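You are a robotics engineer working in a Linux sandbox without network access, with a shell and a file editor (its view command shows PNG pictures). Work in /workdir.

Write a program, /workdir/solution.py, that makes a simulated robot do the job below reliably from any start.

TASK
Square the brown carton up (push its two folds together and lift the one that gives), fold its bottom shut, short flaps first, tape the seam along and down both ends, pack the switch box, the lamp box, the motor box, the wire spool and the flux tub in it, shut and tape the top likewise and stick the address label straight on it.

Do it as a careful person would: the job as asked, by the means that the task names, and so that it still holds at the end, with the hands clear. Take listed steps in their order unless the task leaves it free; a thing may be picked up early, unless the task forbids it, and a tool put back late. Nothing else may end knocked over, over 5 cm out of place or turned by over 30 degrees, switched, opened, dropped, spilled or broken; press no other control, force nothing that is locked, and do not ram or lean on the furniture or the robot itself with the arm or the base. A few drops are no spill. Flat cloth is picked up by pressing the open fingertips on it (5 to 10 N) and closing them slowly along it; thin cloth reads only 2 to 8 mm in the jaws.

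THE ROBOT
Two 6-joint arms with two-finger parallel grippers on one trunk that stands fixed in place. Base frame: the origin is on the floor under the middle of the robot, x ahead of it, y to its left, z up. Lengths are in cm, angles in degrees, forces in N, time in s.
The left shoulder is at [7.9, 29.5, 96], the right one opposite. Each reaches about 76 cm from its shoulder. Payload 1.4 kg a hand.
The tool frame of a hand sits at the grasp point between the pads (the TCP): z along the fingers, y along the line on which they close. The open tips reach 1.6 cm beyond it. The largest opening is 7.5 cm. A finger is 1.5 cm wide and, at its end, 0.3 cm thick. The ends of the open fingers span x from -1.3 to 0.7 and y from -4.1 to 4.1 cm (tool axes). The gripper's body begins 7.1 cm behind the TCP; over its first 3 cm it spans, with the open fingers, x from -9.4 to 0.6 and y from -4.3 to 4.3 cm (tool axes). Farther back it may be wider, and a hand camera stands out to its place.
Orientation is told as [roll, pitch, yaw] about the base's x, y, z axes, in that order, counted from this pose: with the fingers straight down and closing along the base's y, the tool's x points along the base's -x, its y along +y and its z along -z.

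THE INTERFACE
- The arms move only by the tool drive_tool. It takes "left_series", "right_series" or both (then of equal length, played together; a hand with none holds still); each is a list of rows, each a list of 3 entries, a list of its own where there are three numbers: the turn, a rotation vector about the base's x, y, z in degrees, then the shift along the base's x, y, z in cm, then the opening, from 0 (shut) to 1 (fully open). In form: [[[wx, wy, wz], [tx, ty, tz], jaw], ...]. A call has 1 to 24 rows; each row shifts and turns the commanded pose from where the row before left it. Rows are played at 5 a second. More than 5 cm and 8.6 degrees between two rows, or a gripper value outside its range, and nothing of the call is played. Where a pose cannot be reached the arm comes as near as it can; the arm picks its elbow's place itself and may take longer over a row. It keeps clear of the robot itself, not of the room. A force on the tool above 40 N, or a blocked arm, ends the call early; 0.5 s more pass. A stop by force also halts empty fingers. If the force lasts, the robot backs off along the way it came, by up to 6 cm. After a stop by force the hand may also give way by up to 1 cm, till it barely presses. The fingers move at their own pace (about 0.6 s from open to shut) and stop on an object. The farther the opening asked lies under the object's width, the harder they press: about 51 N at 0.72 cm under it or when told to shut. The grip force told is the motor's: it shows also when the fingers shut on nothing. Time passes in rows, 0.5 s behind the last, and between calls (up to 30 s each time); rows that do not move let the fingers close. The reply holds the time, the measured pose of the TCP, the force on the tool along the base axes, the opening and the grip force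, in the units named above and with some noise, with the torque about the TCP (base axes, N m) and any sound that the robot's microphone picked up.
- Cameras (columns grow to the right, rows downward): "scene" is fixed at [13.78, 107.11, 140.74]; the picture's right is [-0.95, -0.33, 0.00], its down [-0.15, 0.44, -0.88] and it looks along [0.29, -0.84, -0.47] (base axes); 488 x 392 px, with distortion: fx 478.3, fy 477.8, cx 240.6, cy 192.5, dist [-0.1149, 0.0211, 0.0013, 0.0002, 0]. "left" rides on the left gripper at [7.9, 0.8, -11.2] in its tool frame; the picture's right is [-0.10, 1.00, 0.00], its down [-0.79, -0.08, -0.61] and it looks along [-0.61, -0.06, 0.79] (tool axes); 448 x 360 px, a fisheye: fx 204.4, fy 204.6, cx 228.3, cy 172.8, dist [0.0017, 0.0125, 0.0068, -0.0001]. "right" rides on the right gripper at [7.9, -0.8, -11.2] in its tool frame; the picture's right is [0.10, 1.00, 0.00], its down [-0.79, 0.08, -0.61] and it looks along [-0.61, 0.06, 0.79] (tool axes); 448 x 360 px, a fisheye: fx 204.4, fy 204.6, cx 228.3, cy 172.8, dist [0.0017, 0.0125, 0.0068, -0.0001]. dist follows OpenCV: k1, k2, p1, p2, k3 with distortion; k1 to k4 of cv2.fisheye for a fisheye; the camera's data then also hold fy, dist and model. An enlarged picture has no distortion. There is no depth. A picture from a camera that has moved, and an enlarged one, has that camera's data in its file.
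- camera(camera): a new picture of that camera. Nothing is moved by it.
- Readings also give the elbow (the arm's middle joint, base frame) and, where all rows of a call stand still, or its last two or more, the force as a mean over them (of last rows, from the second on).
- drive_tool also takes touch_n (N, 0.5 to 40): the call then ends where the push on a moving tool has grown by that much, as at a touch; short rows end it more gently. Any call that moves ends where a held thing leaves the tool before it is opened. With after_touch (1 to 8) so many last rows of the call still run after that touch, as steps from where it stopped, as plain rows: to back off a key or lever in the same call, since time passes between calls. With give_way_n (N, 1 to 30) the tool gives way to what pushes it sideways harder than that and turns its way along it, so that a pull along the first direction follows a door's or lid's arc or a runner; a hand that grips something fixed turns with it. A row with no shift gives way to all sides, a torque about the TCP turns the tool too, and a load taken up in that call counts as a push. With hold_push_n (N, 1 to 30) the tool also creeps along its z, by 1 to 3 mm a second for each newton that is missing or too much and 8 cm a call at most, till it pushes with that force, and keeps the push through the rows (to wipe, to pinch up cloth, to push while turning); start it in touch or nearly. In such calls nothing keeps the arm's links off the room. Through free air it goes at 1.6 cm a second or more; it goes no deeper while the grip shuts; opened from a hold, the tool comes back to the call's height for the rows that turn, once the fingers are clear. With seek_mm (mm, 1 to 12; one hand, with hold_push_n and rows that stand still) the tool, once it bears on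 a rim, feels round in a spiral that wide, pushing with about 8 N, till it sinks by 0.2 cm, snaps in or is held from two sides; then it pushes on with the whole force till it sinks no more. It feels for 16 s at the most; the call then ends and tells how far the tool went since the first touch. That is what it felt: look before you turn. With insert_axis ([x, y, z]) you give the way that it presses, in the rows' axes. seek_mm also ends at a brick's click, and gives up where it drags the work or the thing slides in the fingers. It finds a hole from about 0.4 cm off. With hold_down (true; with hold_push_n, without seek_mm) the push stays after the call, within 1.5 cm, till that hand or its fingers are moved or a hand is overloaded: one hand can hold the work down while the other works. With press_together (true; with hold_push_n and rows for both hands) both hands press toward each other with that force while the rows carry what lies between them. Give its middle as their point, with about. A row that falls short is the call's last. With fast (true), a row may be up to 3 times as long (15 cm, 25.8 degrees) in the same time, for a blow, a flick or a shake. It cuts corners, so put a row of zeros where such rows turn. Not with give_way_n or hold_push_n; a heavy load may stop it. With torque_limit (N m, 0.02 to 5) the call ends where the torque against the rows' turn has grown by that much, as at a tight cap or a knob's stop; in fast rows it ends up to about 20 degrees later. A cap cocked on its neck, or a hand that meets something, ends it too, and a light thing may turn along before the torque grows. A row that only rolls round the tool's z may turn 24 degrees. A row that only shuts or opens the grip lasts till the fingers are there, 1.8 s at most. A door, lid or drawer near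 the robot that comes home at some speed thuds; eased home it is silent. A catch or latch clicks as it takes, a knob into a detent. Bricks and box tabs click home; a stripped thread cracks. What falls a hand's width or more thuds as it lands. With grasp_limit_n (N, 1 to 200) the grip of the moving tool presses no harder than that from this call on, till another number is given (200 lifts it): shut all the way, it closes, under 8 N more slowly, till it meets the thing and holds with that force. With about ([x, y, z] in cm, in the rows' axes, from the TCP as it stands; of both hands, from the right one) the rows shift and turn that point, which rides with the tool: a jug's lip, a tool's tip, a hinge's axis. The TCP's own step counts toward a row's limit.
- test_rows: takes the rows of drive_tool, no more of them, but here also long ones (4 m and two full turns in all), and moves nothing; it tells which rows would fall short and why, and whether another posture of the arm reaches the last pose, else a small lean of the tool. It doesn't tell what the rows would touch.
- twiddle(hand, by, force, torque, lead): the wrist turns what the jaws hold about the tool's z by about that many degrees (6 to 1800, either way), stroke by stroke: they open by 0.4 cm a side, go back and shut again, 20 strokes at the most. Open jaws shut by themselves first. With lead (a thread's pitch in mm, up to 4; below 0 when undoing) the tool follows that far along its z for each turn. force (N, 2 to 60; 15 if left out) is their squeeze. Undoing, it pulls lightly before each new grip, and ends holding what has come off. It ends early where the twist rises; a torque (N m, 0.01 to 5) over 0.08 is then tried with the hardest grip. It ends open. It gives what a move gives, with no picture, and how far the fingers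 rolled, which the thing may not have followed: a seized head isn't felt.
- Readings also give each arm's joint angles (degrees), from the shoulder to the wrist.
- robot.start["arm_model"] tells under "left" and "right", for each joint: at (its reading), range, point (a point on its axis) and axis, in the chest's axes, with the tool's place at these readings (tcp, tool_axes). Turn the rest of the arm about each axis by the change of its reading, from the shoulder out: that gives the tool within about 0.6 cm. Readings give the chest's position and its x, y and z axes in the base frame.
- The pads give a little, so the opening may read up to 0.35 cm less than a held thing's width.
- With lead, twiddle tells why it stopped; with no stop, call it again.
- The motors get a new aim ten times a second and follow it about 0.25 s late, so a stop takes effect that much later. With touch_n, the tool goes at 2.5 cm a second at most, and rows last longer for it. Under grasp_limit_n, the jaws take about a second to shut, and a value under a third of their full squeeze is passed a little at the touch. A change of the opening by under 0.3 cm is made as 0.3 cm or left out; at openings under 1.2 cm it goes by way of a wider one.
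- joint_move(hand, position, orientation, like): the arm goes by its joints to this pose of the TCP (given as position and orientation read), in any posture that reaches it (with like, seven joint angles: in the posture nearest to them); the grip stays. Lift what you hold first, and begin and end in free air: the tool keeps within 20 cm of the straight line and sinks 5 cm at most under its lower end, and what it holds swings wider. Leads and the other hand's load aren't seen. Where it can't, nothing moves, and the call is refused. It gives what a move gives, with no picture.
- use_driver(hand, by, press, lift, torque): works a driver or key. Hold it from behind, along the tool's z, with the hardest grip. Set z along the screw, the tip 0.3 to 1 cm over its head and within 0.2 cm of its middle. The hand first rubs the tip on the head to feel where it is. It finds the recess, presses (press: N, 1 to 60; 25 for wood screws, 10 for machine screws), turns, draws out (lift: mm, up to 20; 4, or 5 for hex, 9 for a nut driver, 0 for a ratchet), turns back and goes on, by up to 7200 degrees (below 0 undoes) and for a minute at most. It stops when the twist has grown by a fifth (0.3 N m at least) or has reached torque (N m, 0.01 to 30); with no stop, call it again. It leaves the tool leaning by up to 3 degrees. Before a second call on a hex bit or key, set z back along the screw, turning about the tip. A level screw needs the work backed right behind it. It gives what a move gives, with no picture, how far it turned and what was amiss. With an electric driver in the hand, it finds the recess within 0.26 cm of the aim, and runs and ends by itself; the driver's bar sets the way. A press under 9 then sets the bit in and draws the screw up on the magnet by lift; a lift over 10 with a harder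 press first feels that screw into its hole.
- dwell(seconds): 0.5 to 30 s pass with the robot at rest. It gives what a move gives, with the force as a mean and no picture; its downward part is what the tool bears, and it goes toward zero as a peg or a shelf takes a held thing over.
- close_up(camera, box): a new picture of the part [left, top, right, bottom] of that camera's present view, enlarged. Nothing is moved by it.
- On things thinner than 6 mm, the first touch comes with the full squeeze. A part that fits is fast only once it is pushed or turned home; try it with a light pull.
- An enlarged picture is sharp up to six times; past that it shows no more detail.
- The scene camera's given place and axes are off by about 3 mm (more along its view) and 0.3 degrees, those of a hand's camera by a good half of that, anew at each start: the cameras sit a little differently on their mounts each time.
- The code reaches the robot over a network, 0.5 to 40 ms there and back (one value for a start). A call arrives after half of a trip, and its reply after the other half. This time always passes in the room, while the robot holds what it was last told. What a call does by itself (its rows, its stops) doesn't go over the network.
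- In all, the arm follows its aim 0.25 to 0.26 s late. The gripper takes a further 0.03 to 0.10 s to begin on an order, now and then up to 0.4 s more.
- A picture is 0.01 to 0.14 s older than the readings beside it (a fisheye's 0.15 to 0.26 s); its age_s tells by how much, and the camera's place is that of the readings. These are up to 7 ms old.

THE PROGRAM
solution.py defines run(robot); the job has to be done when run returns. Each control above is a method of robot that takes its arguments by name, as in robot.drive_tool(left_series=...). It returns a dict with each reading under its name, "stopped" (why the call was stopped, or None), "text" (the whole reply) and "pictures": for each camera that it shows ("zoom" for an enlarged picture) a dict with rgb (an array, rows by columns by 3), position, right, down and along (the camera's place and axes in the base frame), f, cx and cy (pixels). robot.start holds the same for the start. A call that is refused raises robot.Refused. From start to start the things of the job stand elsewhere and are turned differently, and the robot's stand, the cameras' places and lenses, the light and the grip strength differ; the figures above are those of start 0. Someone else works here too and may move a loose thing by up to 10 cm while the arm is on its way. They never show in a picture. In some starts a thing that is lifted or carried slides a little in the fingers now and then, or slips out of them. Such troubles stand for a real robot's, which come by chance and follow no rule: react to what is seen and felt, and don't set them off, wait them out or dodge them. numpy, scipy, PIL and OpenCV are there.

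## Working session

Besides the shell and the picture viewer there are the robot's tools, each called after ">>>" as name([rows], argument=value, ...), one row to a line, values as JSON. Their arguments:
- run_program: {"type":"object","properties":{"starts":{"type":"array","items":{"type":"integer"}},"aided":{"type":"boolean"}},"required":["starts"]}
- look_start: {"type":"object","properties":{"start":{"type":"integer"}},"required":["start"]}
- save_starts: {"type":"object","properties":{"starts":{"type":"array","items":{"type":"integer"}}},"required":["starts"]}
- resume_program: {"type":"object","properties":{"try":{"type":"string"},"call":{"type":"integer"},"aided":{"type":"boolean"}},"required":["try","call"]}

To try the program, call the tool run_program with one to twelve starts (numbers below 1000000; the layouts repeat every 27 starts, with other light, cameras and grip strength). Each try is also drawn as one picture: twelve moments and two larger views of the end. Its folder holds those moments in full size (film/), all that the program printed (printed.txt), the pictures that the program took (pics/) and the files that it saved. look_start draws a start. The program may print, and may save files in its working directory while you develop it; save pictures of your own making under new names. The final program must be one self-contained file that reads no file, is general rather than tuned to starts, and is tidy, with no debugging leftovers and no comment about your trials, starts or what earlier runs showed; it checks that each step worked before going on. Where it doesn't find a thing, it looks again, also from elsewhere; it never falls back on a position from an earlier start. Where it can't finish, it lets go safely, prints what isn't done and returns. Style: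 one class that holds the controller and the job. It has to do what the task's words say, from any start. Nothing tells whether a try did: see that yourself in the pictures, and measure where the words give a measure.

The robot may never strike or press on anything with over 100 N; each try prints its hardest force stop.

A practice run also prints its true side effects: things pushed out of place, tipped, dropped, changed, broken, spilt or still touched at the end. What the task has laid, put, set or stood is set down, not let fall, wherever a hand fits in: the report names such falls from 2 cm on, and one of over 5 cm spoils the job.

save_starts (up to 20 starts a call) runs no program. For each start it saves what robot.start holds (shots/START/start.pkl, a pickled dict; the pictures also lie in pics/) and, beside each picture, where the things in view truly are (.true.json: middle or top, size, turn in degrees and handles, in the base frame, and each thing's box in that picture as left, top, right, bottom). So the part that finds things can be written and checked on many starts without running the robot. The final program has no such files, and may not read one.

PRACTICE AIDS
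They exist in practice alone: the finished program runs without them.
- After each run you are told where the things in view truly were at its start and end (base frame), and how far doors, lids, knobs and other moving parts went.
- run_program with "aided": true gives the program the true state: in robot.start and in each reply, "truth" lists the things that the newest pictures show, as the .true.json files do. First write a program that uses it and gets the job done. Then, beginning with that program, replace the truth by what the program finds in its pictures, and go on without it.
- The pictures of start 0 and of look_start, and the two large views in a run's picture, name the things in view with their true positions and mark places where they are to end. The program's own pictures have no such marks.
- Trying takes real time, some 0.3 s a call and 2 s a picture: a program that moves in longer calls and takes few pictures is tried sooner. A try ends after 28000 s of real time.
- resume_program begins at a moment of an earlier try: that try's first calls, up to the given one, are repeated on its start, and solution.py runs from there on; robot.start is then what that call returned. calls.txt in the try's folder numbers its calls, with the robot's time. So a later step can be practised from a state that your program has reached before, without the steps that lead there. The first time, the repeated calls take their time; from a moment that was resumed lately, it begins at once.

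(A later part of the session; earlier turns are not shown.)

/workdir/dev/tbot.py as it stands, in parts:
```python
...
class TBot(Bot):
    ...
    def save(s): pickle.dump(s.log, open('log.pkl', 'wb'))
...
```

View /workdir/m3.png

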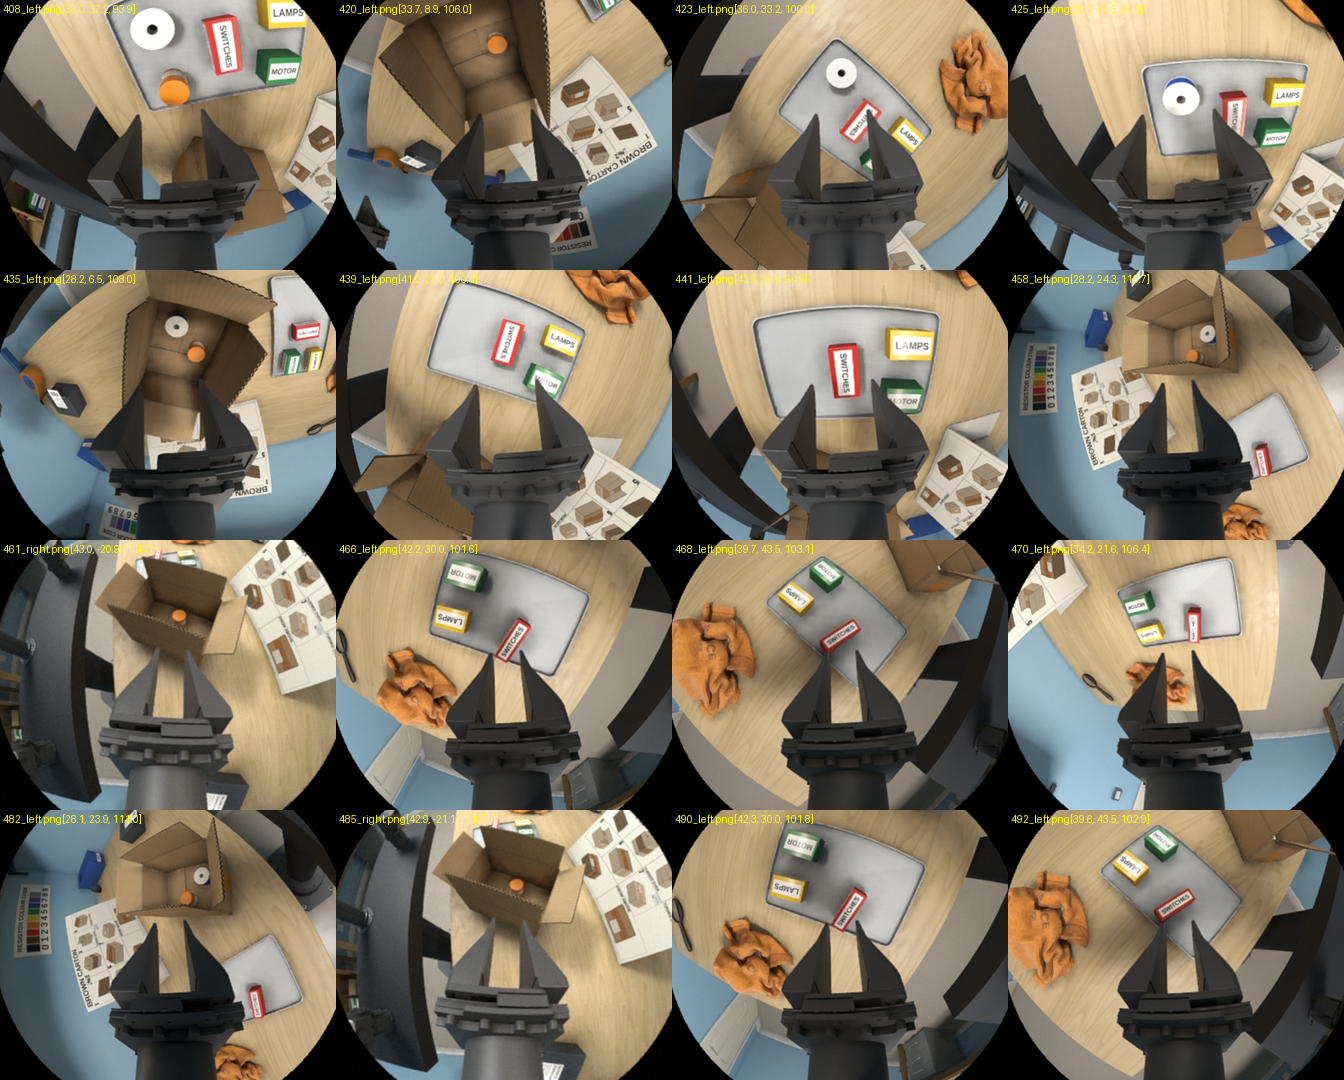

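```bash
cd /workdir && awk '$2>770 && $2<812' runs/131_start40520/calls.txt | tr '\n' ';'; echo; ls runs/131_start40520/pics | grep "^4[3-5].*png"; sed -n '/^def thing/,/^SIZES/p' final.py; sed -n '/^def search/,/^def locate/p' final.py; grep -n "^SLOTS\|^PINCH_DEPTH" -A1 final.py; cat > solution.py <<'E'
def run(robot):
    s = robot.start
    print(s['text'][:900])
    robot.camera(camera='left')
    robot.close_up(camera='scene', box=[110, 190, 230, 290])
E
```

```text
382 772.1 s drive_tool;383 773.6 s drive_tool;384 779.2 s drive_tool;385 782.3 s drive_tool;386 783.4 s drive_tool;387 785.0 s drive_tool;388 788.1 s drive_tool;389 788.1 s camera;390 789.8 s drive_tool;391 794.4 s drive_tool;392 794.4 s camera;393 797.0 s drive_tool;394 797.0 s camera;395 798.7 s drive_tool;396 799.4 s drive_tool;397 800.2 s drive_tool;398 804.5 s drive_tool;399 805.2 s joint_move;400 806.2 s dwell;401 807.0 s joint_move;402 808.5 s drive_tool;403 809.8 s drive_tool;404 810.8 s dwell;405 811.6 s joint_move;
435_left.png
439_left.png
441_left.png
458_left.png
def thing(level, lines, patches, blocks, yaws, step, least):
    """How a thing looks (edges and coloured patches), the room it takes, and how to search for it; z counts from its foot."""
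    return SimpleNamespace(level=level, lines=np.vstack(lines), patches=patches, blocks=blocks, yaws=yaws, step=step, least=least)


def small_box(size, colour):
    x, y, z = size[0] / 2, size[1] / 2, size[2]
    lines = [oblong(-x, x, -y, y, z, .5), oblong(-.9 * x, .9 * x, -.6 * y, .6 * y, z)]
    patches = [(colour, oblong(-x + .2, x - .2, -y + .35, y - .35, z, .5)[:, :3]), ('white', oblong(-.8 * x, .8 * x, -.45 * y, .45 * y, z)[:, :3])]
    return thing(z, lines, patches, [block(-x, x, -y, y, 0, z)], np.arange(-90, 90, 6), .15, .55)


def small_drum(size, colour, rings):
    r, z = size[0] / 2, size[2]
    return thing(z, [circle(0, 0, z, k) for k in rings], [(colour, circle(0, 0, z, .7 * r)[:, :3])], [block(-r, r, -r, r, 0, z)], [0], .15, .55)


SIZES = {'switch box': (7, 3.6, 2.4), 'lamp box': (6, 3.8, 2.6), 'motor box': (5.6, 4, 3.4), 'wire spool': (4.6, 4.6, 2.8), 'flux tub': (3.8, 3.8, 3.8)}
def search(plan, kind):
    """The place and turn at which a thing fits a plan view best."""
    layers = [edges(plan, 1)[..., 0], edges(plan, 1)[..., 1]] + [likeness(plan.rgb, colour) * plan.free for colour, _ in kind.patches]
    layers, best = [np.ascontiguousarray(layer, np.float32) for layer in layers], (-9, None)
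    reach = int(norm(kind.lines[:, :2]).max() / plan.step) + 3
    for yaw in kind.yaws:
        R = spin(2, yaw)[:2, :2]
        d = unit(kind.lines[:, 3:5] - kind.lines[:, :2]) @ R.T
        marks = [(kind.lines, d[:, 1] ** 2 - d[:, 0] ** 2), (kind.lines, 2 * d[:, 0] * d[:, 1])] + [(P, .7) for _, P in kind.patches]
        score = 0
        for layer, (P, weight) in zip(layers, marks):
            kernel = np.zeros((2 * reach + 1,) * 2, np.float32)
            np.add.at(kernel, tuple(np.round(P[:, :2] @ R.T / plan.step + reach).astype(int).T), weight / len(P))
            score = score + cv2.filter2D(layer, -1, kernel, borderType=cv2.BORDER_CONSTANT)
        at = np.unravel_index(score.argmax(), score.shape)
        if score[at] > best[0]:
            best = score[at], [*(plan.corner[:2] + np.array(at) * plan.step), yaw]
    return best[1]


def locate(views, name, area, floor=TABLE):
def search_carton(views, box, worked):
    """Fits of the carton from the likeliest places far round the one where it was thought to be."""
    guesses = box.numbers + grid(span(0, 12, 1.5), span(0, 12, 1.5), span(0, 32, 8), *[[0]] * 5)
    P = np.concatenate(carton_lines(box, box.numbers))[:, :3]
    score = rating(views, lambda g: np.concatenate(carton_lines(box, g), -2), guesses, .8, [in_sight(view, P, plates(box)) for view in views])
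    for _ in range(3):
        guess = guesses[score.argmax()]
        score[norm((guesses - guess)[:, :3] / [1, 1, 5]) < 3] = -9
        yield fit_carton(views, moved(box, guess), 1, worked)[0]


def evidence(views, box):
    """How much more of this carton's outline the views show than chance would."""
    lines = np.concatenate(carton_lines(box, box.numbers))
    return sum(((agreement(view, lines, .1) - .25) * in_sight(view, lines[:, :3], plates(box))).sum() for view in views)


def tape_shown(views, box):
    """The share that is seen to be taped of the seam and of the way down each end."""
    ways = [grid(np.linspace(-10, 10, 21), [0], [.2])] + [grid([10.9 * s], [0], np.linspace(-1, -3.5, 6)) for s in (-1, 1)]
    S, shares = rim(box), []
    for way in ways:
        taped = np.zeros((2, len(way)), bool)
        for view in views:
            P = app(S, way + np.array([-.6, .6, -5, 5])[:, None, None] * Y)
            seen = in_sight(view, P, plates(box))
            tone = np.log(sample(cv2.blur(view.rgb, (3, 3)), project(view, P)) + 10)
            warmth = tone[..., 0] - tone[..., 2]
            if seen[2:].any():
                taped |= seen[:2] & (warmth[:2] > 1.25 * np.median(warmth[2:][seen[2:]]))
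        shares.append(taped.all(0).mean())
    return np.array(shares)


# ---------------------------------------------------------------- finding ways

JOINT_LEVERS = np.array([.7, .7, .5, .35, .3, .15])


def reading_for(hand, T, error):
    """The pose that the arm reads when its tool truly is at T, or as near as the joints allow."""
    Q = q = joints(hand, shifted(T, -stand_error(hand, error)))[0]
    for _ in range(2):
        q = Q - joint_error(hand, q, error)
    return tool_at(hand, np.clip(q, LIMITS[:, 0] + .5, LIMITS[:, 1] - .5))


def between(a, b, step):
    return np.linspace(a, b, int(norm((b - a) * JOINT_LEVERS) / step) + 2)[1:]


def route(start, goal, gap, room):
    """Joint angles that lead from start to goal with this much room, less only near the ends; or None."""
    ends = np.array([start, goal])
    tight = np.minimum(gap(ends), room) - .25

    def free(Q):
        return gap(Q) >= np.minimum((tight + .15 * norm((Q[:, None] - ends) * JOINT_LEVERS)).min(1), room)

    def clear(a, b):
        Q = between(a, b, 1)
        return free(Q[::-4]).all() and free(Q).all()

    if clear(start, goal):
        return [start, goal]
    rng = np.random.default_rng(0)
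    for count in (300, 800):
        along = start + (goal - start) * np.clip(rng.uniform(-.6, 1.6, (count, 1)), 0, 1)
        nodes = np.clip(along + rng.normal(size=(count, 6)) * rng.uniform(2, 30, (count, 1)), LIMITS[:, 0] + 7, LIMITS[:, 1] - 7)
        nodes = np.vstack([ends, nodes[free(nodes)]])
        cost, tried = norm((nodes[:, None] - nodes) * JOINT_LEVERS) ** 1.6 + 5, {}
        for _ in range(count // 2):
            before = dijkstra(cost, indices=1, return_predecessors=True)[1]
            way = [0]
            while way[-1] > 1 or len(way) == 1:
                way.append(before[way[-1]])
            if way[-1] < 0:
                break
            for leg in zip(way, way[1:]):
                if leg not in tried:
                    tried[leg] = clear(*nodes[list(leg)])
                if not tried[leg]:
                    cost[leg] = cost[leg[::-1]] = 0
            if all(tried[leg] for leg in zip(way, way[1:])):
                short = [0]
                while short[-1] < len(way) - 1:
                    short.append(next(k for k in range(len(way) - 1, 0, -1) if k == short[-1] + 1 or clear(nodes[way[short[-1]]], nodes[way[k]])))
                return [nodes[way[k]] for k in short]
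    return None


def cramping(T, blocks, boxes, room):
    """By how much these blocks, set down at each of the poses T, come nearer to the boxes than room."""
    P = app(T, np.vstack([app(B, oblong(-h[0], h[0], -h[1], h[1], 0, 2)[:, :3]) for B, h in blocks]) * [1, 1, 0] + .6 * Z)
    lack = np.maximum(room - np.array([box_gap(P, B, half) for B, half in boxes]), 0)
    return (lack.max(-1) + .1 * np.maximum(lack - room, 0).sum(-1)).sum(0)


def place_of(T):
    return np.array([T[0, 3], T[1, 3], yaw_of(T)])


def slide_way(start, goal, blocks, boxes):
    """Places (x, y, yaw) by which these blocks slide from start to goal past the boxes."""
    start = np.r_[start[:2], goal[2] + wrap(start[2] - goal[2])]
    off = np.vstack([[0, 0, 0], np.random.default_rng(0).uniform(-1, 1, (300, 3)) * [9, 9, 5 + abs(goal[2] - start[2]) / 2]])
    via, s = (start + goal) / 2 + off, np.linspace(0, 1, 9)[1:, None]
    ways = np.concatenate([start + (via - start)[:, None] * s, via[:, None] + (goal - via)[:, None] * s], 1)
    lack = cramping(flat(*np.moveaxis(ways, -1, 0)), blocks, boxes, 2) ** 2
    return np.vstack([start, ways[np.argmin(lack.mean(1) + .02 * norm(off * [1, 1, .3]))]])


def orientations(yaws, pitches, rolls):
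    angles = grid(yaws, pitches, rolls)
    return angles, rpy(angles[:, 2], -angles[:, 1], angles[:, 0])


# ---------------------------------------------------------------- the job's measures

REST = np.array([-25, -5, 105, 66, 88, -15.])
SURVEY = np.array([[-47, 0, 102, 69, 87, -17], [2, 15, 112, 61, 135, 74], [44, 29, 94, 17, 131, 68], [43, -1, 133, 4, 99, 54], [34, 48, 55, 53, 84, 22],
                   [28, 21, 70, 64, 81, 2], [59, 38, 74, 52, 122, -19], [-11, 26, 79, 75, 90, -101], [24, 35, 81, 69, 34, -73], [-21, 24, 91, 69, 53, -77],
                   [-34, -11, 139, 24, 47, -52], [-29, -51, 151, 25, 83, -35], [17, 28, 88, 64, 115, 13], [20, 39, 65, 78, 83, 25], [-16, 18, 74, 77, 87, -16]], float)
NO_LOAD = np.zeros((0, 4))
WORK_YAW = -35

# The tape gun's frame lies in its middle plane, x along the handle to the head.
GUN_MIDDLE = pose([0, 0, 2.9])
GUN_WEIGHT = 4.5
ROLLER = np.array([14.1, -5, 0])
GUN_BALLS = np.array([(x, -1.7, 0, 1.8) for x in range(-14, 0, 3)] + [(*p[:3], 3.3) for p in circle(3.6, 1, 0, 2.4, 6)]
                     + [(x, y, z, 1.4) for x, y in ((14.1, -5), (12.5, -3.3), (10, -3.5)) for z in (-1.6, 1.4)])
GUN_LINES = np.vstack([circle(3.6, 1, 5.45, r, n) for r, n in ((5.4, 50), (3.8, 50), (3.6, 50))] + [oblong(-15.35, -2.35, -2.8, -.6, 4.3, .3)])
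GUN_BLUE = [grid(np.linspace(-15.3, -2.4, 14), [-2.8, -.6], [-1.4, 1.4]), circle(3.6, 1, 2.5, 3.6)[:, :3]]
CARRYING_GRASP = pose([-7.2, -1.72, -.5], zy(spin(1, 80) @ X, Y))
TAPING_GRASP = pose([-4.6, -1.72, -.5], zy(spin(1, 85) @ X, -Y))

# The roller's way in the rim's frame: x, z, the handle's lean, the push along x and along z.
TAPE_START = [(12.6, -5.3, -20, 0, 0), (12.05, -5.3, -20, -6, 0), (12.05, -3, -20, -6, 0), (12.05, -.5, -20, -3, 0), (12.05, 2, -20, -2, 0), (9.2, 2, -20, 0, 0)]
TAPE_FIRST_HALF = [(9.2, 1.3, -20, 0, -3), (9.2, 1.3, -20, 0, -7), (6.5, 1.3, -20, 0, -7), (4, 1.3, -20, 0, -7), (.5, 1.3, -20, 0, -7)]
TAPE_SECOND_HALF = [(-2, 1.3, -5, 0, -7), (-5, 1.3, 15, 0, -7), (-8, 1.3, 30, 0, -7), (-10.2, 1.3, 45, 0, -6), (-11.2, 1.3, 48, 0, -2), (-13, 1, 50, 0, 0),
                    (-13, -1, 54, 0, 0), (-12.1, -1, 54, 5, 0), (-12.1, -2.5, 54, 6.5, 0), (-12.1, -4, 54, 6.5, 0)]

# How the hands stand, in the rim's frame, while the short flaps are at these angles, and for other work on the flaps.
SHORT_ANGLES = [20, 115, 160]
SHORT_STANCES = {'left': [zy([.73, 0, -.67], Y), zy([.63, 0, -.77], Y), zx([.12, -.18, -.98], [-.99, .1, -.14])],
                 'right': [zx([-.17, .62, -.77], [.08, -.8, -.6]), zx([-.45, .45, -.77], [.1, -.86, -.5]), zx([-.05, .28, -.95], [.83, -.5, -.2])]}
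LONG_STANCES = {'left': zx([.6, -.45, -.62], [-.7, -.1, -.6]), 'right': zx([.2, .7, -.7], [-.3, -.6, -.7])}
SPREAD_STANCES = {'left': zx([.02, .24, -.97], [.17, -.96, -.24]), 'right': zx([.17, .56, -.81], [-.29, -.76, -.59])}
TIP_STANCES = {'left': zy(spin(2, -60) @ spin(1, 26) @ X, -Z), 'right': zy(spin(2, 70) @ spin(1, 42) @ X, Z) @ spin(2, -30)}
END_HOLD = spin(1, -35) @ DOWN
SIDE_HOLDS = spin(2, np.arange(0, 17, 4)) @ zx([.22, -.6, -.77], [.26, -.72, .64])

# For each thing in the order of packing: its place on the carton's floor, and how the hand should lean to put it there.
SLOTS = {'flux tub': (.6, 2.7, 8), 'wire spool': (-4.2, -2.8, 0), 'switch box': (-5.6, 2.9, -3), 'motor box': (2.8, -2.8, 20), 'lamp box': (6.4, 2.8, 33)}
PINCH_DEPTH = 1.6

# The label's frame lies at its free end, x along it. It goes on the near flap, beside the seam.
LABEL_LINES = oblong(0, 9, -2.8, 2.8, 0, .4)
LABEL_Y = -4.3
PEEL = np.array([[-.3, 0, 1], [-1, 0, 2.5], [-2, 0, 4.5], [-4, 0, 7.5]])


def gun_on_carton(S, x, z, lean):
    """The gun's pose with its roller at x, z over the seam."""
    axes = spin(1, -lean) @ np.column_stack([-Z, X, -Y])
    return S @ pose([x, 0, z] - axes @ ROLLER, axes)


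def lean_of(grasp):
    return np.degrees(np.arcsin(grasp[0, 2]))


def leaning(grasp, lean):
    """This grasp with the fingers leaning so far toward the gun's head."""
    return pose(grasp[:3, 3], spin(1, lean_of(grasp) - lean) @ grasp[:3, :3])


def swung_grasp(view, T, grasp):
    """The grasp with the lean that the gun's blue parts show in the view of the hand at T, if its head has dropped; else None."""
    blue = (likeness(view.rgb, 'blue') > .15) - .5

    def cover(lean):
        mask = np.zeros(blue.shape, np.uint8)
        for P in (app(inv(leaning(grasp, lean)), part) for part in GUN_BLUE):
            if P[:, 0].max() > 1:
                cv2.fillConvexPoly(mask, cv2.convexHull(project(view, app(T, P[P[:, 0] > 1])).astype(np.int32)), 1)
        return (blue * mask).sum()

    lean = max(range(0, 61, 2), key=cover)
    return leaning(grasp, lean) if lean > lean_of(grasp) + 16 else None


def fit_grasp(view, T, grasp):
    """The tool's pose on the gun as the view of the hand at T shows it."""
    def seat(g):
        return pose(g[..., :3], spin(1, g[..., 3])) @ inv(grasp)

    def model(g):
        return carried(T @ seat(g) @ inv(GUN_MIDDLE), GUN_LINES)

    best, score = fit([view], model, np.zeros(4), [.4, .08, .3, 6], blurs=(.4, .3, .2, .1, .05, 0, 0), tries=500)
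    return inv(seat(best)) if score > .7 else grasp


def label_pinch(twist):
    """How far the fingertips go over the label's end; twisted ones tend to squeeze it out."""
    return np.interp(twist, [10, 20], [1.5, 2.3])


def label_grasp(slant, pitch, twist, back=0):
    """The tool's pose on the label's free end, in the frame of the label's feeder."""
    axes = spin(1, pitch) @ spin(0, twist) @ zy(spin(2, slant) @ X, -Z)
    return tip_pose([-4.5, 0, 7.5] + label_pinch(twist) * spin(1, pitch)[:, 0], axes, TIP + Z * back)


def fit_label(views, T, doubt):
    """The shift and the turns (yaw, droop, roll) from T with which the label lies in the views, and how well it fits."""
    def model(g):
        return carried(T @ pose(g[..., :3], spin(2, g[..., 3]) @ spin(1, g[..., 4]) @ spin(0, g[..., 5])), LABEL_LINES)

    best, score = fit(views, model, np.zeros(6), doubt, blurs=(.5, .35, .2, .1, .05, 0, 0), tries=800)
    shown = [likeness(sample(view.rgb, project(view, model(best)[:, :3] * .85 + .15 * model(best)[:, :3].mean(0))), 'white').mean() for view in views]
    return best, score * (max(shown) > .15)


def load_balls(T, balls):
    return np.c_[app(T, balls[:, :3]), balls[:, 3]]


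def area_round(T, reach):
    return T[0, 3] - reach, T[0, 3] + reach, T[1, 3] - reach, T[1, 3] + reach


class Packer:
    """Drives the two arms and does the job."""

    def __init__(self, robot):
        self.robot, self.now = robot, dict(robot.start)
        self.aim = {hand: self.read(hand) for hand in HANDS}
        self.jaw = dict.fromkeys(HANDS, 0.0)
        self.load = dict.fromkeys(HANDS, NO_LOAD)
        self.error = dict.fromkeys(HANDS, 0 * ERROR_SIZES)
< truncated lines 288-987 >
... .5, -.18, 10, 0, FLAP)])]

    def plan_pick(self, name):
        """The tool's pose on a thing, the hand's pitch and the width between the fingers."""
        (length, breadth, height), T = SIZES[name], self.places[name]
        yaws = np.arange(-120, 121, 10) if length == breadth else yaw_of(T) + np.arange(0, 360, 90 if length < 6.3 else 180)
        angles, axes = orientations(yaws, np.arange(-10, 46, 5), np.arange(-20, 21, 5))
        widths = np.where(np.abs(wrap(angles[:, 0] - yaw_of(T), 180)) < 45, breadth, length)
        poses = tip_pose(app(T, Z * (height - PINCH_DEPTH)), axes)
        Q, margin = self.reach('left', np.array([poses, shifted(poses, 5 * Z)]))
        score = np.minimum(margin.min(0), 20) / 15 - 9 * (margin.min(0) < 3) - np.abs(angles[:, 1] - SLOTS[name][2]) / 15 - np.abs(angles[:, 2]) / 8 - (widths > breadth)
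        for width in set(widths):
            score[widths == width] += 4 * np.minimum(clearance('left', Q[0, widths == width], hand_balls('left', min(width + 2.2, 7.5)), self.room(name, 'tray')), .6)
        best = score.argmax()
        return poses[best], angles[best, 1], widths[best]

    def plan_place(self, name, pitch, width):
        """The tool's poses from over the carton down to a thing's place in it."""
        (length, breadth, height), S, walls, balls = SIZES[name], rim(self.box), self.inside(), hand_balls('left', width + .8)
        half = np.array([length + breadth - width, width, height]) / 2
        angles, axes = orientations(yaw_of(S) + np.arange(-30, 31, 10) * (1 if length == breadth else .33), pitch + np.arange(-15, 16, 5), np.arange(-8, 9, 4))
        held = axes @ rpy(0, -pitch, 0).T
        middle = app(S, [*SLOTS[name][:2], .75 - self.box.depth]) + Z * (np.abs(held[:, 2]) @ half)[:, None]
        tips = middle + held[:, :, 2] * (half[2] - PINCH_DEPTH)
        Q, margin = self.reach('left', tip_pose(tips, axes))
        score = np.minimum(margin, 15) / 10 + 3 * np.minimum(clearance('left', Q, balls, walls), 1.3)
        best = np.argmax(score - np.abs(angles - [yaw_of(S), pitch, 0]) @ [.05 * (length > breadth), .067, .067])
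        (yaw, pitch, roll), (x, y, z) = angles[best], app(inv(S), tips[best])
        way = [tip_pose(tips[best], axes[best])]
        for up in (3.5, 7, 11, 15, FLAP + 3.5 - z):
            G = grid(x + np.arange(-3, 4) * (up > 4), [y, y * .6 if up > 4 else y], pitch + np.arange(0, 11, 2.5))
            poses = tip_pose(app(S, np.c_[G[:, :2], np.full(len(G), z + up)]), rpy(roll, -G[:, 2], yaw))
            Q, margin = self.reach('left', poses)
            score = np.minimum(margin, 12) / 3 + 2 * np.minimum(clearance('left', Q, balls, walls), 2) - np.maximum(np.abs(G[:, 0]) - 6, 0)
            best = np.argmax(score - np.abs(G - [x, y, pitch]) @ [.15, .1, .03])
            x, y, pitch = G[best]
            way.append(poses[best])
        return way[::-1]

    def pick(self, name):
        """Lifts a thing; returns the hand's pitch and the width between the fingers."""
        for _ in range(4):
            T, pitch, width = self.plan_pick(name)
            self.travel('left', shifted(T, 6 * Z), min((width + 2.2) / 7.5, 1))
            if not self.still_there(name, 'left'):
                continue
            self.arrive('left', T)
            self.grip('left', 0, grasp_limit_n=20)
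            if abs(self.width('left') - width) < .7:
                self.held = name
                self.load['left'] = load_balls(inv(T) @ self.places.pop(name), np.array([[0, 0, SIZES[name][2] / 2, norm(SIZES[name]) / 2 - .8]]))
                self.nudge('left', 6 * Z, 1.5)
                return pitch, width
            self.grip('left', min((width + 2.2) / 7.5, 1))
            self.nudge('left', 6 * Z)
            self.find(name, 'left')
        raise RuntimeError('the %s cannot be grasped' % name)

    def put_in(self, name, pitch, width):
        way = self.plan_place(name, pitch, width)
        self.travel('left', way[0])
        self.drive({'left': way[1:-1] + [shifted(way[-1], Z)]}, 2)
        if self.width('left') < width - 1:
            raise RuntimeError('the %s is lost' % name)
        self.drive({'left': shifted(way[-1], .1 * Z)}, .5, 1)
        self.grip('left', (width + 1) / 7.5)
        self.held, self.load['left'] = None, NO_LOAD
        self.drive({'left': way[-2::-1]}, 2)

    def in_carton(self, name):
        """Whether a thing shows on the carton's floor, from where the hand is or else from over the middle."""
        S, views = rim(self.box), [self.see('left')]
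        for elevation in (None, 90, 105):
            if elevation:
                views.append(self.look('left', app(S, -9 * Z), 32, yaw_of(S), elevation, 8))
            T = locate(views[-1:], name, area_round(S, 12), TABLE + .8)
            if T is not None and (np.abs(app(inv(S), T[:3, 3])[:2]) < [10, 7]).all():
                return True
        return False

    def pack(self, name):
        self.set_carton_right()
        self.retire('right')
        if name not in self.places:
            if self.in_carton(name):
                return
            self.places[name] = self.lost_at
        self.find(name, 'left')
        self.put_in(name, *self.pick(name))
        if not self.in_carton(name):
            print('The %s was set down in the carton, but is hidden there.' % name)

    # ------------------------------------------------------------ the label

    def plan_peel(self):
        """The feeder's pose and the slant, pitch and twist of the fingers that bend the label least."""
        G, K = grid(np.arange(-25, 41, 5), np.arange(10, 36, 5), np.arange(0, 26, 5)), self.find('label', 'right')
        holds = np.array([[label_grasp(*g), label_grasp(*g, 4), shifted(label_grasp(*g), PEEL[-2])] for g in G])
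        Q, margin = self.reach('right', K @ holds)
        gap = clearance('right', Q, hand_balls('right', 2.6), self.room('label')).min(1)
        off = np.abs(G - [15, 15, 0])
        return K, *G[np.argmax(np.minimum(margin.min(1), 8) + 3 * np.minimum(gap, 1.5) - off @ [.05, .08, .08] - off ** 2 @ [0, .004, .006] - 3 * (G[:, 0] < 0))]

    def peel_label(self):
        """Peels the label off its feeder by its free end; the carton is first turned to suit the fingers' slant."""
        self.set_carton_right()
        K, slant, pitch, twist = self.plan_peel()
        if slant < 5:
            self.spot[2] = -20 - slant
            self.set_carton_right()
        self.retire('left')
        self.travel('right', K @ label_grasp(slant, pitch, twist, 4), .35)
        self.arrive('right', K @ label_grasp(slant, pitch, twist), 1)
        self.label_grasp = tip_pose(label_pinch(twist) * X, zy(spin(2, slant + 3) @ X, -Z))
        self.load['right'] = load_balls(inv(self.label_grasp), np.array([(x, 0, -.1 * x, 2.8) for x in (3, 6.5)]))
        self.grip('right', 0, grasp_limit_n=200)
        self.drive({'right': shifted(self.tool('right'), PEEL @ K[:3, :3].T)}, .7)

    def over_carton(self, x, z, tilt):
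        return rim(self.box) @ pose([x, LABEL_Y, z], spin(1, tilt)) @ self.label_grasp

    def take_label(self):
        """Brings the label over the carton, where the other hand's camera sees how it sits in the fingers."""
        for _ in range(3):
            if self.label_grasp is None:
                self.peel_label()
            self.travel('right', self.over_carton(-3.5, 8, 30))
            T, yaw = self.tool('right') @ inv(self.label_grasp) @ turn(1, 8), self.box.numbers[2]
            views = [self.look('left', app(T, 4.5 * X), 20, yaw + azimuth, elevation, 15) for azimuth, elevation in ((65, 65), (140, 40))]
            (x, y, _, yaw, _, _), score = fit_label(views, T, [.4, .5, .3, 6, 5, 3])
            if score > .5:
                self.label_grasp = inv(pose([x, y, 0], spin(2, yaw))) @ self.label_grasp
                return self.retire('left')
            self.label_grasp, self.load['right'] = None, NO_LOAD
        raise RuntimeError('the label does not come off')

    def press_on_label(self, hand, *places):
        """Presses the fingertips on the label at these places along it, and stays on the last."""
        points = app(rim(self.box), [[x, LABEL_Y, .3] for x in places])
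        axes = self.upright_fingers(hand, points, self.arm(OTHER[hand]))
        self.travel(hand, tip_pose(points[0] + 4 * Z, axes), .3)
        for before, p in zip([points[0], *points], points):
            self.drive({hand: [tip_pose(before + 1.5 * Z, axes), tip_pose(p + Z, axes), loaded(hand, tip_pose(p, axes), (-8 * Z, p))]}, 1, 2)

    def stick_label(self):
        """Lays the label on, far end first; the left hand holds it down while the right one slides off its glue."""
        self.take_label()
        # Fingers that slant to the right have the wrist over the carton, and so have to stay steeper.
        pinch, least = app(self.label_grasp, TIP)[0], np.interp(self.label_grasp[1, 2], [-.25, .05], [33, 22])
        low = .55 + pinch * np.sin(np.radians(least))
        self.arrive('right', self.over_carton(-2.8, 7.5, 30), 1)
        self.rows = 6
        way = (-2.8, 6, 30), (-3.2, 5, 30), (-3.8, 3.5, 28), (-4.2, low + .9, 25), (-4.3, low, 22)
        self.drive({'right': [self.over_carton(x, z, max(tilt, least)) for x, z, tilt in way]}, .6, 1)
        self.load['right'] = NO_LOAD
        with suppress(RuntimeError):
            self.press_on_label('left', 2.5)
        self.grip('right', .12)
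        way, self.label_grasp = [self.over_carton(x - pinch, low + z, least) for x, z in ((-6.3, 0), (-7.3, 1), (-7.5, 3.5))], None
        self.drive({'right': way}, .6)
        self.nudge('left', 4 * Z)

    def press_label(self):
        self.retire('left')
        self.press_on_label('right', 3.6, 1.2, -1.2, -3.6)
        self.nudge('right', 4 * Z)
        self.rows = 24
        views = self.measure_carton()
        best, score = fit_label(views, rim(self.box) @ pose([-4.5, LABEL_Y, .1]), [1, .7, .1, 5, 0, 0])
        if score < .4:
            raise RuntimeError('the label is not to be seen on the carton')
        print('The label sits %.0f degrees off straight.' % abs(best[3]))

    # ------------------------------------------------------------ tidying up

    def put_gun_back(self):
        """Slides the carton off the gun's first place, if it stands on it, and lays the gun there."""
        home, ways = placed_blocks(self.gun_home, THINGS['tape gun'].blocks + [block(-11, -1, -6.5, 3, 0, 6)]), np.arange(0, 18.)
        for room in (2.5, 1.2, .8):
            G = flat(*self.box.numbers[:3])
            lack = cramping(shifted(G, ways[:, None] * G[:3, 1]), [block(-10.85, 10.85, -7.85, 7.85, 0, 1)], home + self.things(), room)
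            far = ways[np.argmin(lack + .02 * ways)]
            if not far:
                break
            self.slide_carton(self.box.numbers[:3] + np.r_[far * G[:2, 1], 0])
        self.retire('left')
        self.take_gun(CARRYING_GRASP)
        self.put_gun(self.gun_home)
        off = inv(self.gun_home) @ self.find('tape gun', 'right')
        if norm(off[:2, 3]) > 4 or abs(yaw_of(off)) > 20:
            raise RuntimeError('the tape gun is not back in its place')

    # ------------------------------------------------------------ the whole job

    def steps(self):
        shutting = [('folding the short flaps of the %s', self.fold_short_flaps), ('folding the long flaps of the %s', self.fold_long_flaps), ('taping the %s', self.tape)]
        return ([('finding the things', self.survey), ('clearing the gun away', self.clear_gun_away), ('squaring the carton', self.square_up),
                 ('standing it bottom up', self.stand_up)] + [(text % 'bottom', step) for text, step in shutting]
                + [('tipping it over', self.lay_down), ('standing it upright', self.stand_up), ('opening its top', self.spread_short_flaps)]
                + [('packing the ' + name, lambda name=name: self.pack(name)) for name in SLOTS] + [(text % 'top', step) for text, step in shutting]
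                + [('sticking the label on', self.stick_label), ('pressing it down', self.press_label), ('putting the gun back', self.put_gun_back),
                   ('taking the hands away', self.retire)])

    def rise(self, hand):
        """Lifts the hand straight up till its load is clear of everything."""
        ups = np.arange(2., 21)
        way = shifted(self.tool(hand), ups[:, None] * Z)
        Q, margin = self.reach(hand, way)
        gap = clearance(hand, Q, self.balls(hand), self.room())
        self.drive({hand: self.bearing(hand, way[np.argmax(np.minimum(gap, 3) - 9 * (margin < 0) - .02 * ups)])}, 1.5)

    def free_hand(self, hand):
        """After a mishap: sets down what the hand carries, or notes where it was lost, and takes the hand away."""
        self.call('dwell', seconds=.5)
        self.settle(hand, self.bearing(hand, self.read(hand)))
        T, empty = self.tool(hand), self.jaw[hand] > 0 or self.width(hand) < 1.5
        if hand == 'right' and self.grasp is not None:
            if not empty:
                self.check_gun()
                self.rise(hand)
                return self.put_gun(self.gun_spot)
            self.places['tape gun'], self.grasp = flat(*place_of(T @ inv(self.grasp))), None
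        elif hand == 'right' and self.label_grasp is not None:
            return self.nudge(hand, 6 * Z, .7)
        elif hand == 'left' and self.held:
            name, self.held, self.lost_at = self.held, None, flat(*place_of(T), TABLE + .2)
            if not empty:
                self.rise(hand)
                return self.put_in(name, np.degrees(np.arcsin(norm(T[:2, 2]))), self.width(hand))
        self.load[hand] = NO_LOAD
        self.grip(hand, max(self.jaw[hand], .35))
        self.drive({hand: shifted(T @ pose(-3 * Z), 2 * Z)}, 1.5)

    def let_go(self):
        for action in (self.free_hand, self.retire):
            for hand in HANDS:
                try:
                    action(hand)
                except Exception as trouble:
                    print('While letting go: %s.' % trouble)

    def attempt(self, text, step):
        for again in range(4):
            try:
                if again and self.box and 'flat carton' not in self.places:
                    self.measure_carton((L, R, N, F) if self.box.numbers[4:].min() < 80 else (), 2)
                step()
                return True
            except Exception as trouble:
                print('Trouble in %s: %s.' % (text, trouble))
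                self.let_go()
        return False

    def work(self):
        steps = self.steps()
        while steps and self.attempt(*steps[0]):
            steps.pop(0)
        print('Not done: %s.' % ', '.join(text for text, _ in steps) if steps else 'The carton is packed, taped and labelled.')


def run(robot):
    Packer(robot).work()
870:SLOTS = {'flux tub': (.6, 2.7, 8), 'wire spool': (-4.2, -2.8, 0), 'switch box': (-5.6, 2.9, -3), 'motor box': (2.8, -2.8, 20), 'lamp box': (6.4, 2.8, 33)}
871:PINCH_DEPTH = 1.6
872-
```

>>> resume_program(try="runs/131_start40520", call=395)

```text
start 40520: the program ran to its end; ended at 799 s after 2 calls; force stops 0; side effects: parcel switches is still touched; picture: runs/132_start40520/film.png
truly, at the start (base frame, cm): brown carton middle [42.2, 5.7, 74.2], turned -92.0 degrees; switch box middle [44.5, 30.5, 75.6], turned -87.0 degrees; brown carton inside top [37.2, 5.9, 81.8], turned -92.0 degrees; lamp box middle [53.0, 34.3, 75.7], turned 2.0 degrees; motor box middle [52.5, 26.7, 76.1], turned -3.0 degrees; wire spool middle [37.0, 34.5, 75.8], turned 90.0 degrees; flux tub middle [37.2, 26.5, 76.3], turned -90.0 degrees; address label middle [43.7, -45.9, 81.5], turned -112.0 degrees; brown carton back bottom flap middle [32.2, -8.9, 75.1], turned to 0.0 degrees (shut 90.0, open 0.0); brown carton front bottom flap middle [32.8, 6.1, 74.2], turned to 0.0 degrees (shut 90.0, open 0.0); brown carton back wall middle [41.6, -9.3, 75.1], turned to 178.0 degrees (shut 90.0, open 0.0); brown carton left bottom flap middle [33.3, 9.1, 74.8], turned to 0.0 degrees (shut 90.0, open 0.0); order tray middle [45.0, 30.5, 74.6], turned -90.0 degrees; brown carton left wall middle [42.3, 8.7, 74.8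], turned to 2.0 degrees (shut 90.0, open 0.0); brown carton back top flap middle [51.0, -9.6, 75.1], turned to 0.0 degrees (shut 90.0, open 0.0); brown carton left top flap middle [51.3, 8.4, 74.8], turned to 0.0 degrees (shut 90.0, open 0.0)
truly, at the end (base frame, cm): brown carton middle [46.7, 7.2, 79.7], turned -34.0 degrees; switch box middle [40.0, 34.1, 75.6], turned -86.0 degrees; lamp box middle [53.0, 34.3, 75.7], turned 2.0 degrees; motor box middle [52.5, 26.7, 76.1], turned -3.0 degrees; address label middle [43.7, -45.9, 81.5], turned -112.0 degrees; order tray middle [45.0, 30.5, 74.6], turned -90.0 degrees; brown carton front top flap middle [46.7, 7.1, 89.1], turned to 0.8 degrees (shut 90.0, open 0.0); brown carton left wall middle [33.8, 6.7, 79.7], turned to 87.4 degrees (shut 90.0, open 0.0); brown carton front bottom flap middle [44.5, 4.0, 74.2], turned to 90.2 degrees (shut 90.0, open 0.0); brown carton left top flap middle [31.7, 7.9, 87.9], turned to -39.3 degrees (shut 90.0, open 0.0); orange t-shirt middle [58.9, 54.7, 77.1], its own corners (two of the hem, then the upper outer ends) [[62.1, 55.8, 74.9], [59.5, 56.5, 74.1], [53.1, 63.3, 74.1], [61.6, 44.7, 74.2]], the middle of its top edge [54.5, 53.0, 74.2], 21% lying open; label feeder middle [47.2, -47.4, 77.7], turned -112.0 degrees; blue tape gun middle [29.1, -61.5, 76.9], turned 7.0 degrees; brown carton right wall middle [51.5, -5.4, 79.7], turned to 87.4 degrees (shut 90.0, open 0.0); brown carton back wall middle [38.6, -5.9, 79.7], turned to 92.6 degrees (shut 90.0, open 0.0); brown carton back top flap middle [38.6, -5.8, 89.1], turned to 1.0 degrees (shut 90.0, open 0.0)
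truly, parts that move: brown carton back bottom flap turns from 90 (shut) to 0 (open) degrees: 0 at the start, -14.2 to 90.4 on the way, 90 at the end; brown carton front bottom flap turns from 90 (shut) to 0 (open) degrees: 0 at the start, -1.7 to 90.4 on the way, 90.2 at the end; brown carton back wall turns from 90 (shut) to 0 (open) degrees: 178 at the start, 45 to 178 on the way, 92.6 at the end; brown carton left bottom flap turns from 90 (shut) to 0 (open) degrees: 0 at the start, 0 to 155.9 on the way, 89.9 at the end; brown carton left wall turns from 90 (shut) to 0 (open) degrees: 2 at the start, 2 to 135 on the way, 87.4 at the end; brown carton back top flap turns from 90 (shut) to 0 (open) degrees: 0 at the start, -1.9 to 2.2 on the way, 1 at the end; brown carton left top flap turns from 90 (shut) to 0 (open) degrees: 0 at the start, -80.8 to 0 on the way, -39.3 at the end; brown carton front top flap turns from 90 (shut) to 0 (open) degrees: 0 at the start, -14.9 to 2.6 on the way, 0.8 at the end
time_s: 798.7
left_position: [44.28, 30.91, 78.31]
left_orientation: [4.6, 2.7, -83.5]
left_contact_force: [-0.6, -0.2, 7.0]
left_wrist_torque: [-0.04, 0.22, -0.02]
left_width: 5.64
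left_gripper_force: 0.3
left_joint angles: [6.7, 35.6, 0.0, 105.9, 34.7, 93.7, -77.1]
left_elbow: [23.21, 28.0, 117.51]
right_position: [29.5, -41.23, 99.0]
right_orientation: [-0.3, -13.4, -10.5]
right_contact_force: [0.0, 0.2, -0.2]
right_wrist_torque: [0.04, 0.01, 0.01]
right_width: 0.0
right_gripper_force: 41.8
right_joint angles: [-25.1, -5.3, 0.0, 106.5, 65.7, 86.9, -14.3]
right_elbow: [5.59, -29.79, 122.3]
left joints allow a turn about the tool's z of: [40.0, -200.0]
chest position: [0.0, -0.02, 95.98]
chest axes: [[1.0, 0.0, 0.0001], [0.0, 1.0, 0.0001], [-0.0001, -0.0001, 1.0]]
```

```bash
cd /workdir && cp final.py solution.py; python - <<'E'
from PIL import Image,ImageDraw
import json,glob
M=Image.new('RGB',(448*3,360))
F=['runs/131_start40520/pics/441_left.png']+sorted(glob.glob('runs/132*/pics/*.png'))[-2:]
for i,f in enumerate(F):
    im=Image.open(f).convert('RGB').resize((448,360),Image.LANCZOS); ImageDraw.Draw(im).text((3,3),f,fill='yellow'); M.paste(im,(448*i,0))
M.save('m3.png')
E
```

```text
(no output)
```

View /workdir/m3.png

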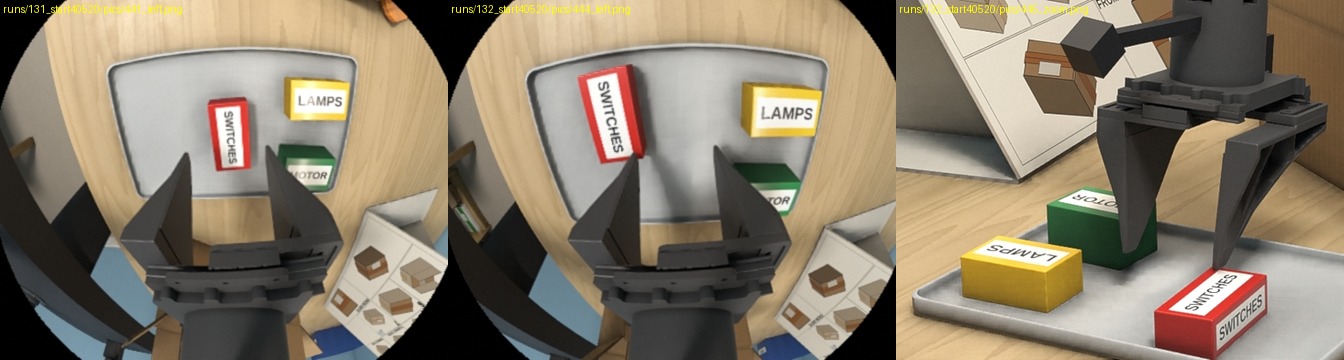

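```bash
cd /workdir && grep -n "THINGS\[name\]\|SIZES\[name\]\|locate(" src/*.py | cut -c1-170; sed -n '/^class Packer/,/def call/p' final.py | tail -22
```

```text
src/d_things.py:96:def locate(views, name, area, floor=TABLE):
src/d_things.py:98:    kind = THINGS[name]
src/g_job.py:173:        return [box for name, T in self.places.items() if name not in but for box in placed_blocks(T, THINGS[name].blocks)]
src/g_job.py:331:        size = norm(THINGS[name].lines[:, :2]).max()
src/g_job.py:333:            views.append(self.look(hand, app(last, Z * THINGS[name].level), far + .6 * size, azimuth, elevation))
src/g_job.py:334:            T = locate(views, name, area_round(last, size + 14), last[2, 3])
src/g_job.py:343:        T = locate([self.see(hand)], name, area_round(last, norm(THINGS[name].lines[:, :2]).max() + 3), last[2, 3])
src/g_job.py:344:        if T is None or abs(wrap(yaw_of(T) - yaw_of(last), 180)) > 6 + 90 * (len(THINGS[name].yaws) == 1):
src/g_job.py:391:            T = locate(views, name, area, floor)
src/g_job.py:836:        (length, breadth, height), T = SIZES[name], self.places[name]
src/g_job.py:850:        (length, breadth, height), S, walls, balls = SIZES[name], rim(self.box), self.inside(), hand_balls('left', width + .8)
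src/g_job.py:882:                self.load['left'] = load_balls(inv(T) @ self.places.pop(name), np.array([[0, 0, SIZES[name][2] / 2, norm(SIZES[name]) / 2 - .8]]))
src/g_job.py:907:            T = locate(views[-1:], name, area_round(S, 12), TABLE + .8)
class Packer:
    """Drives the two arms and does the job."""

    def __init__(self, robot):
        self.robot, self.now = robot, dict(robot.start)
        self.aim = {hand: self.read(hand) for hand in HANDS}
        self.jaw = dict.fromkeys(HANDS, 0.0)
        self.load = dict.fromkeys(HANDS, NO_LOAD)
        self.error = dict.fromkeys(HANDS, 0 * ERROR_SIZES)
        self.gain = dict.fromkeys(HANDS, 1.0)
        self.mount, self.places, self.fixed, self.adrift, self.rows = {}, {}, [], set(), 24
        self.held = self.lost_at = self.label_grasp = None
        self.box = self.grasp = self.spot = self.flat_spot = self.gun_home = self.gun_spot = self.edge = None

    # ------------------------------------------------------------ readings

    def call(self, control, **arguments):
```

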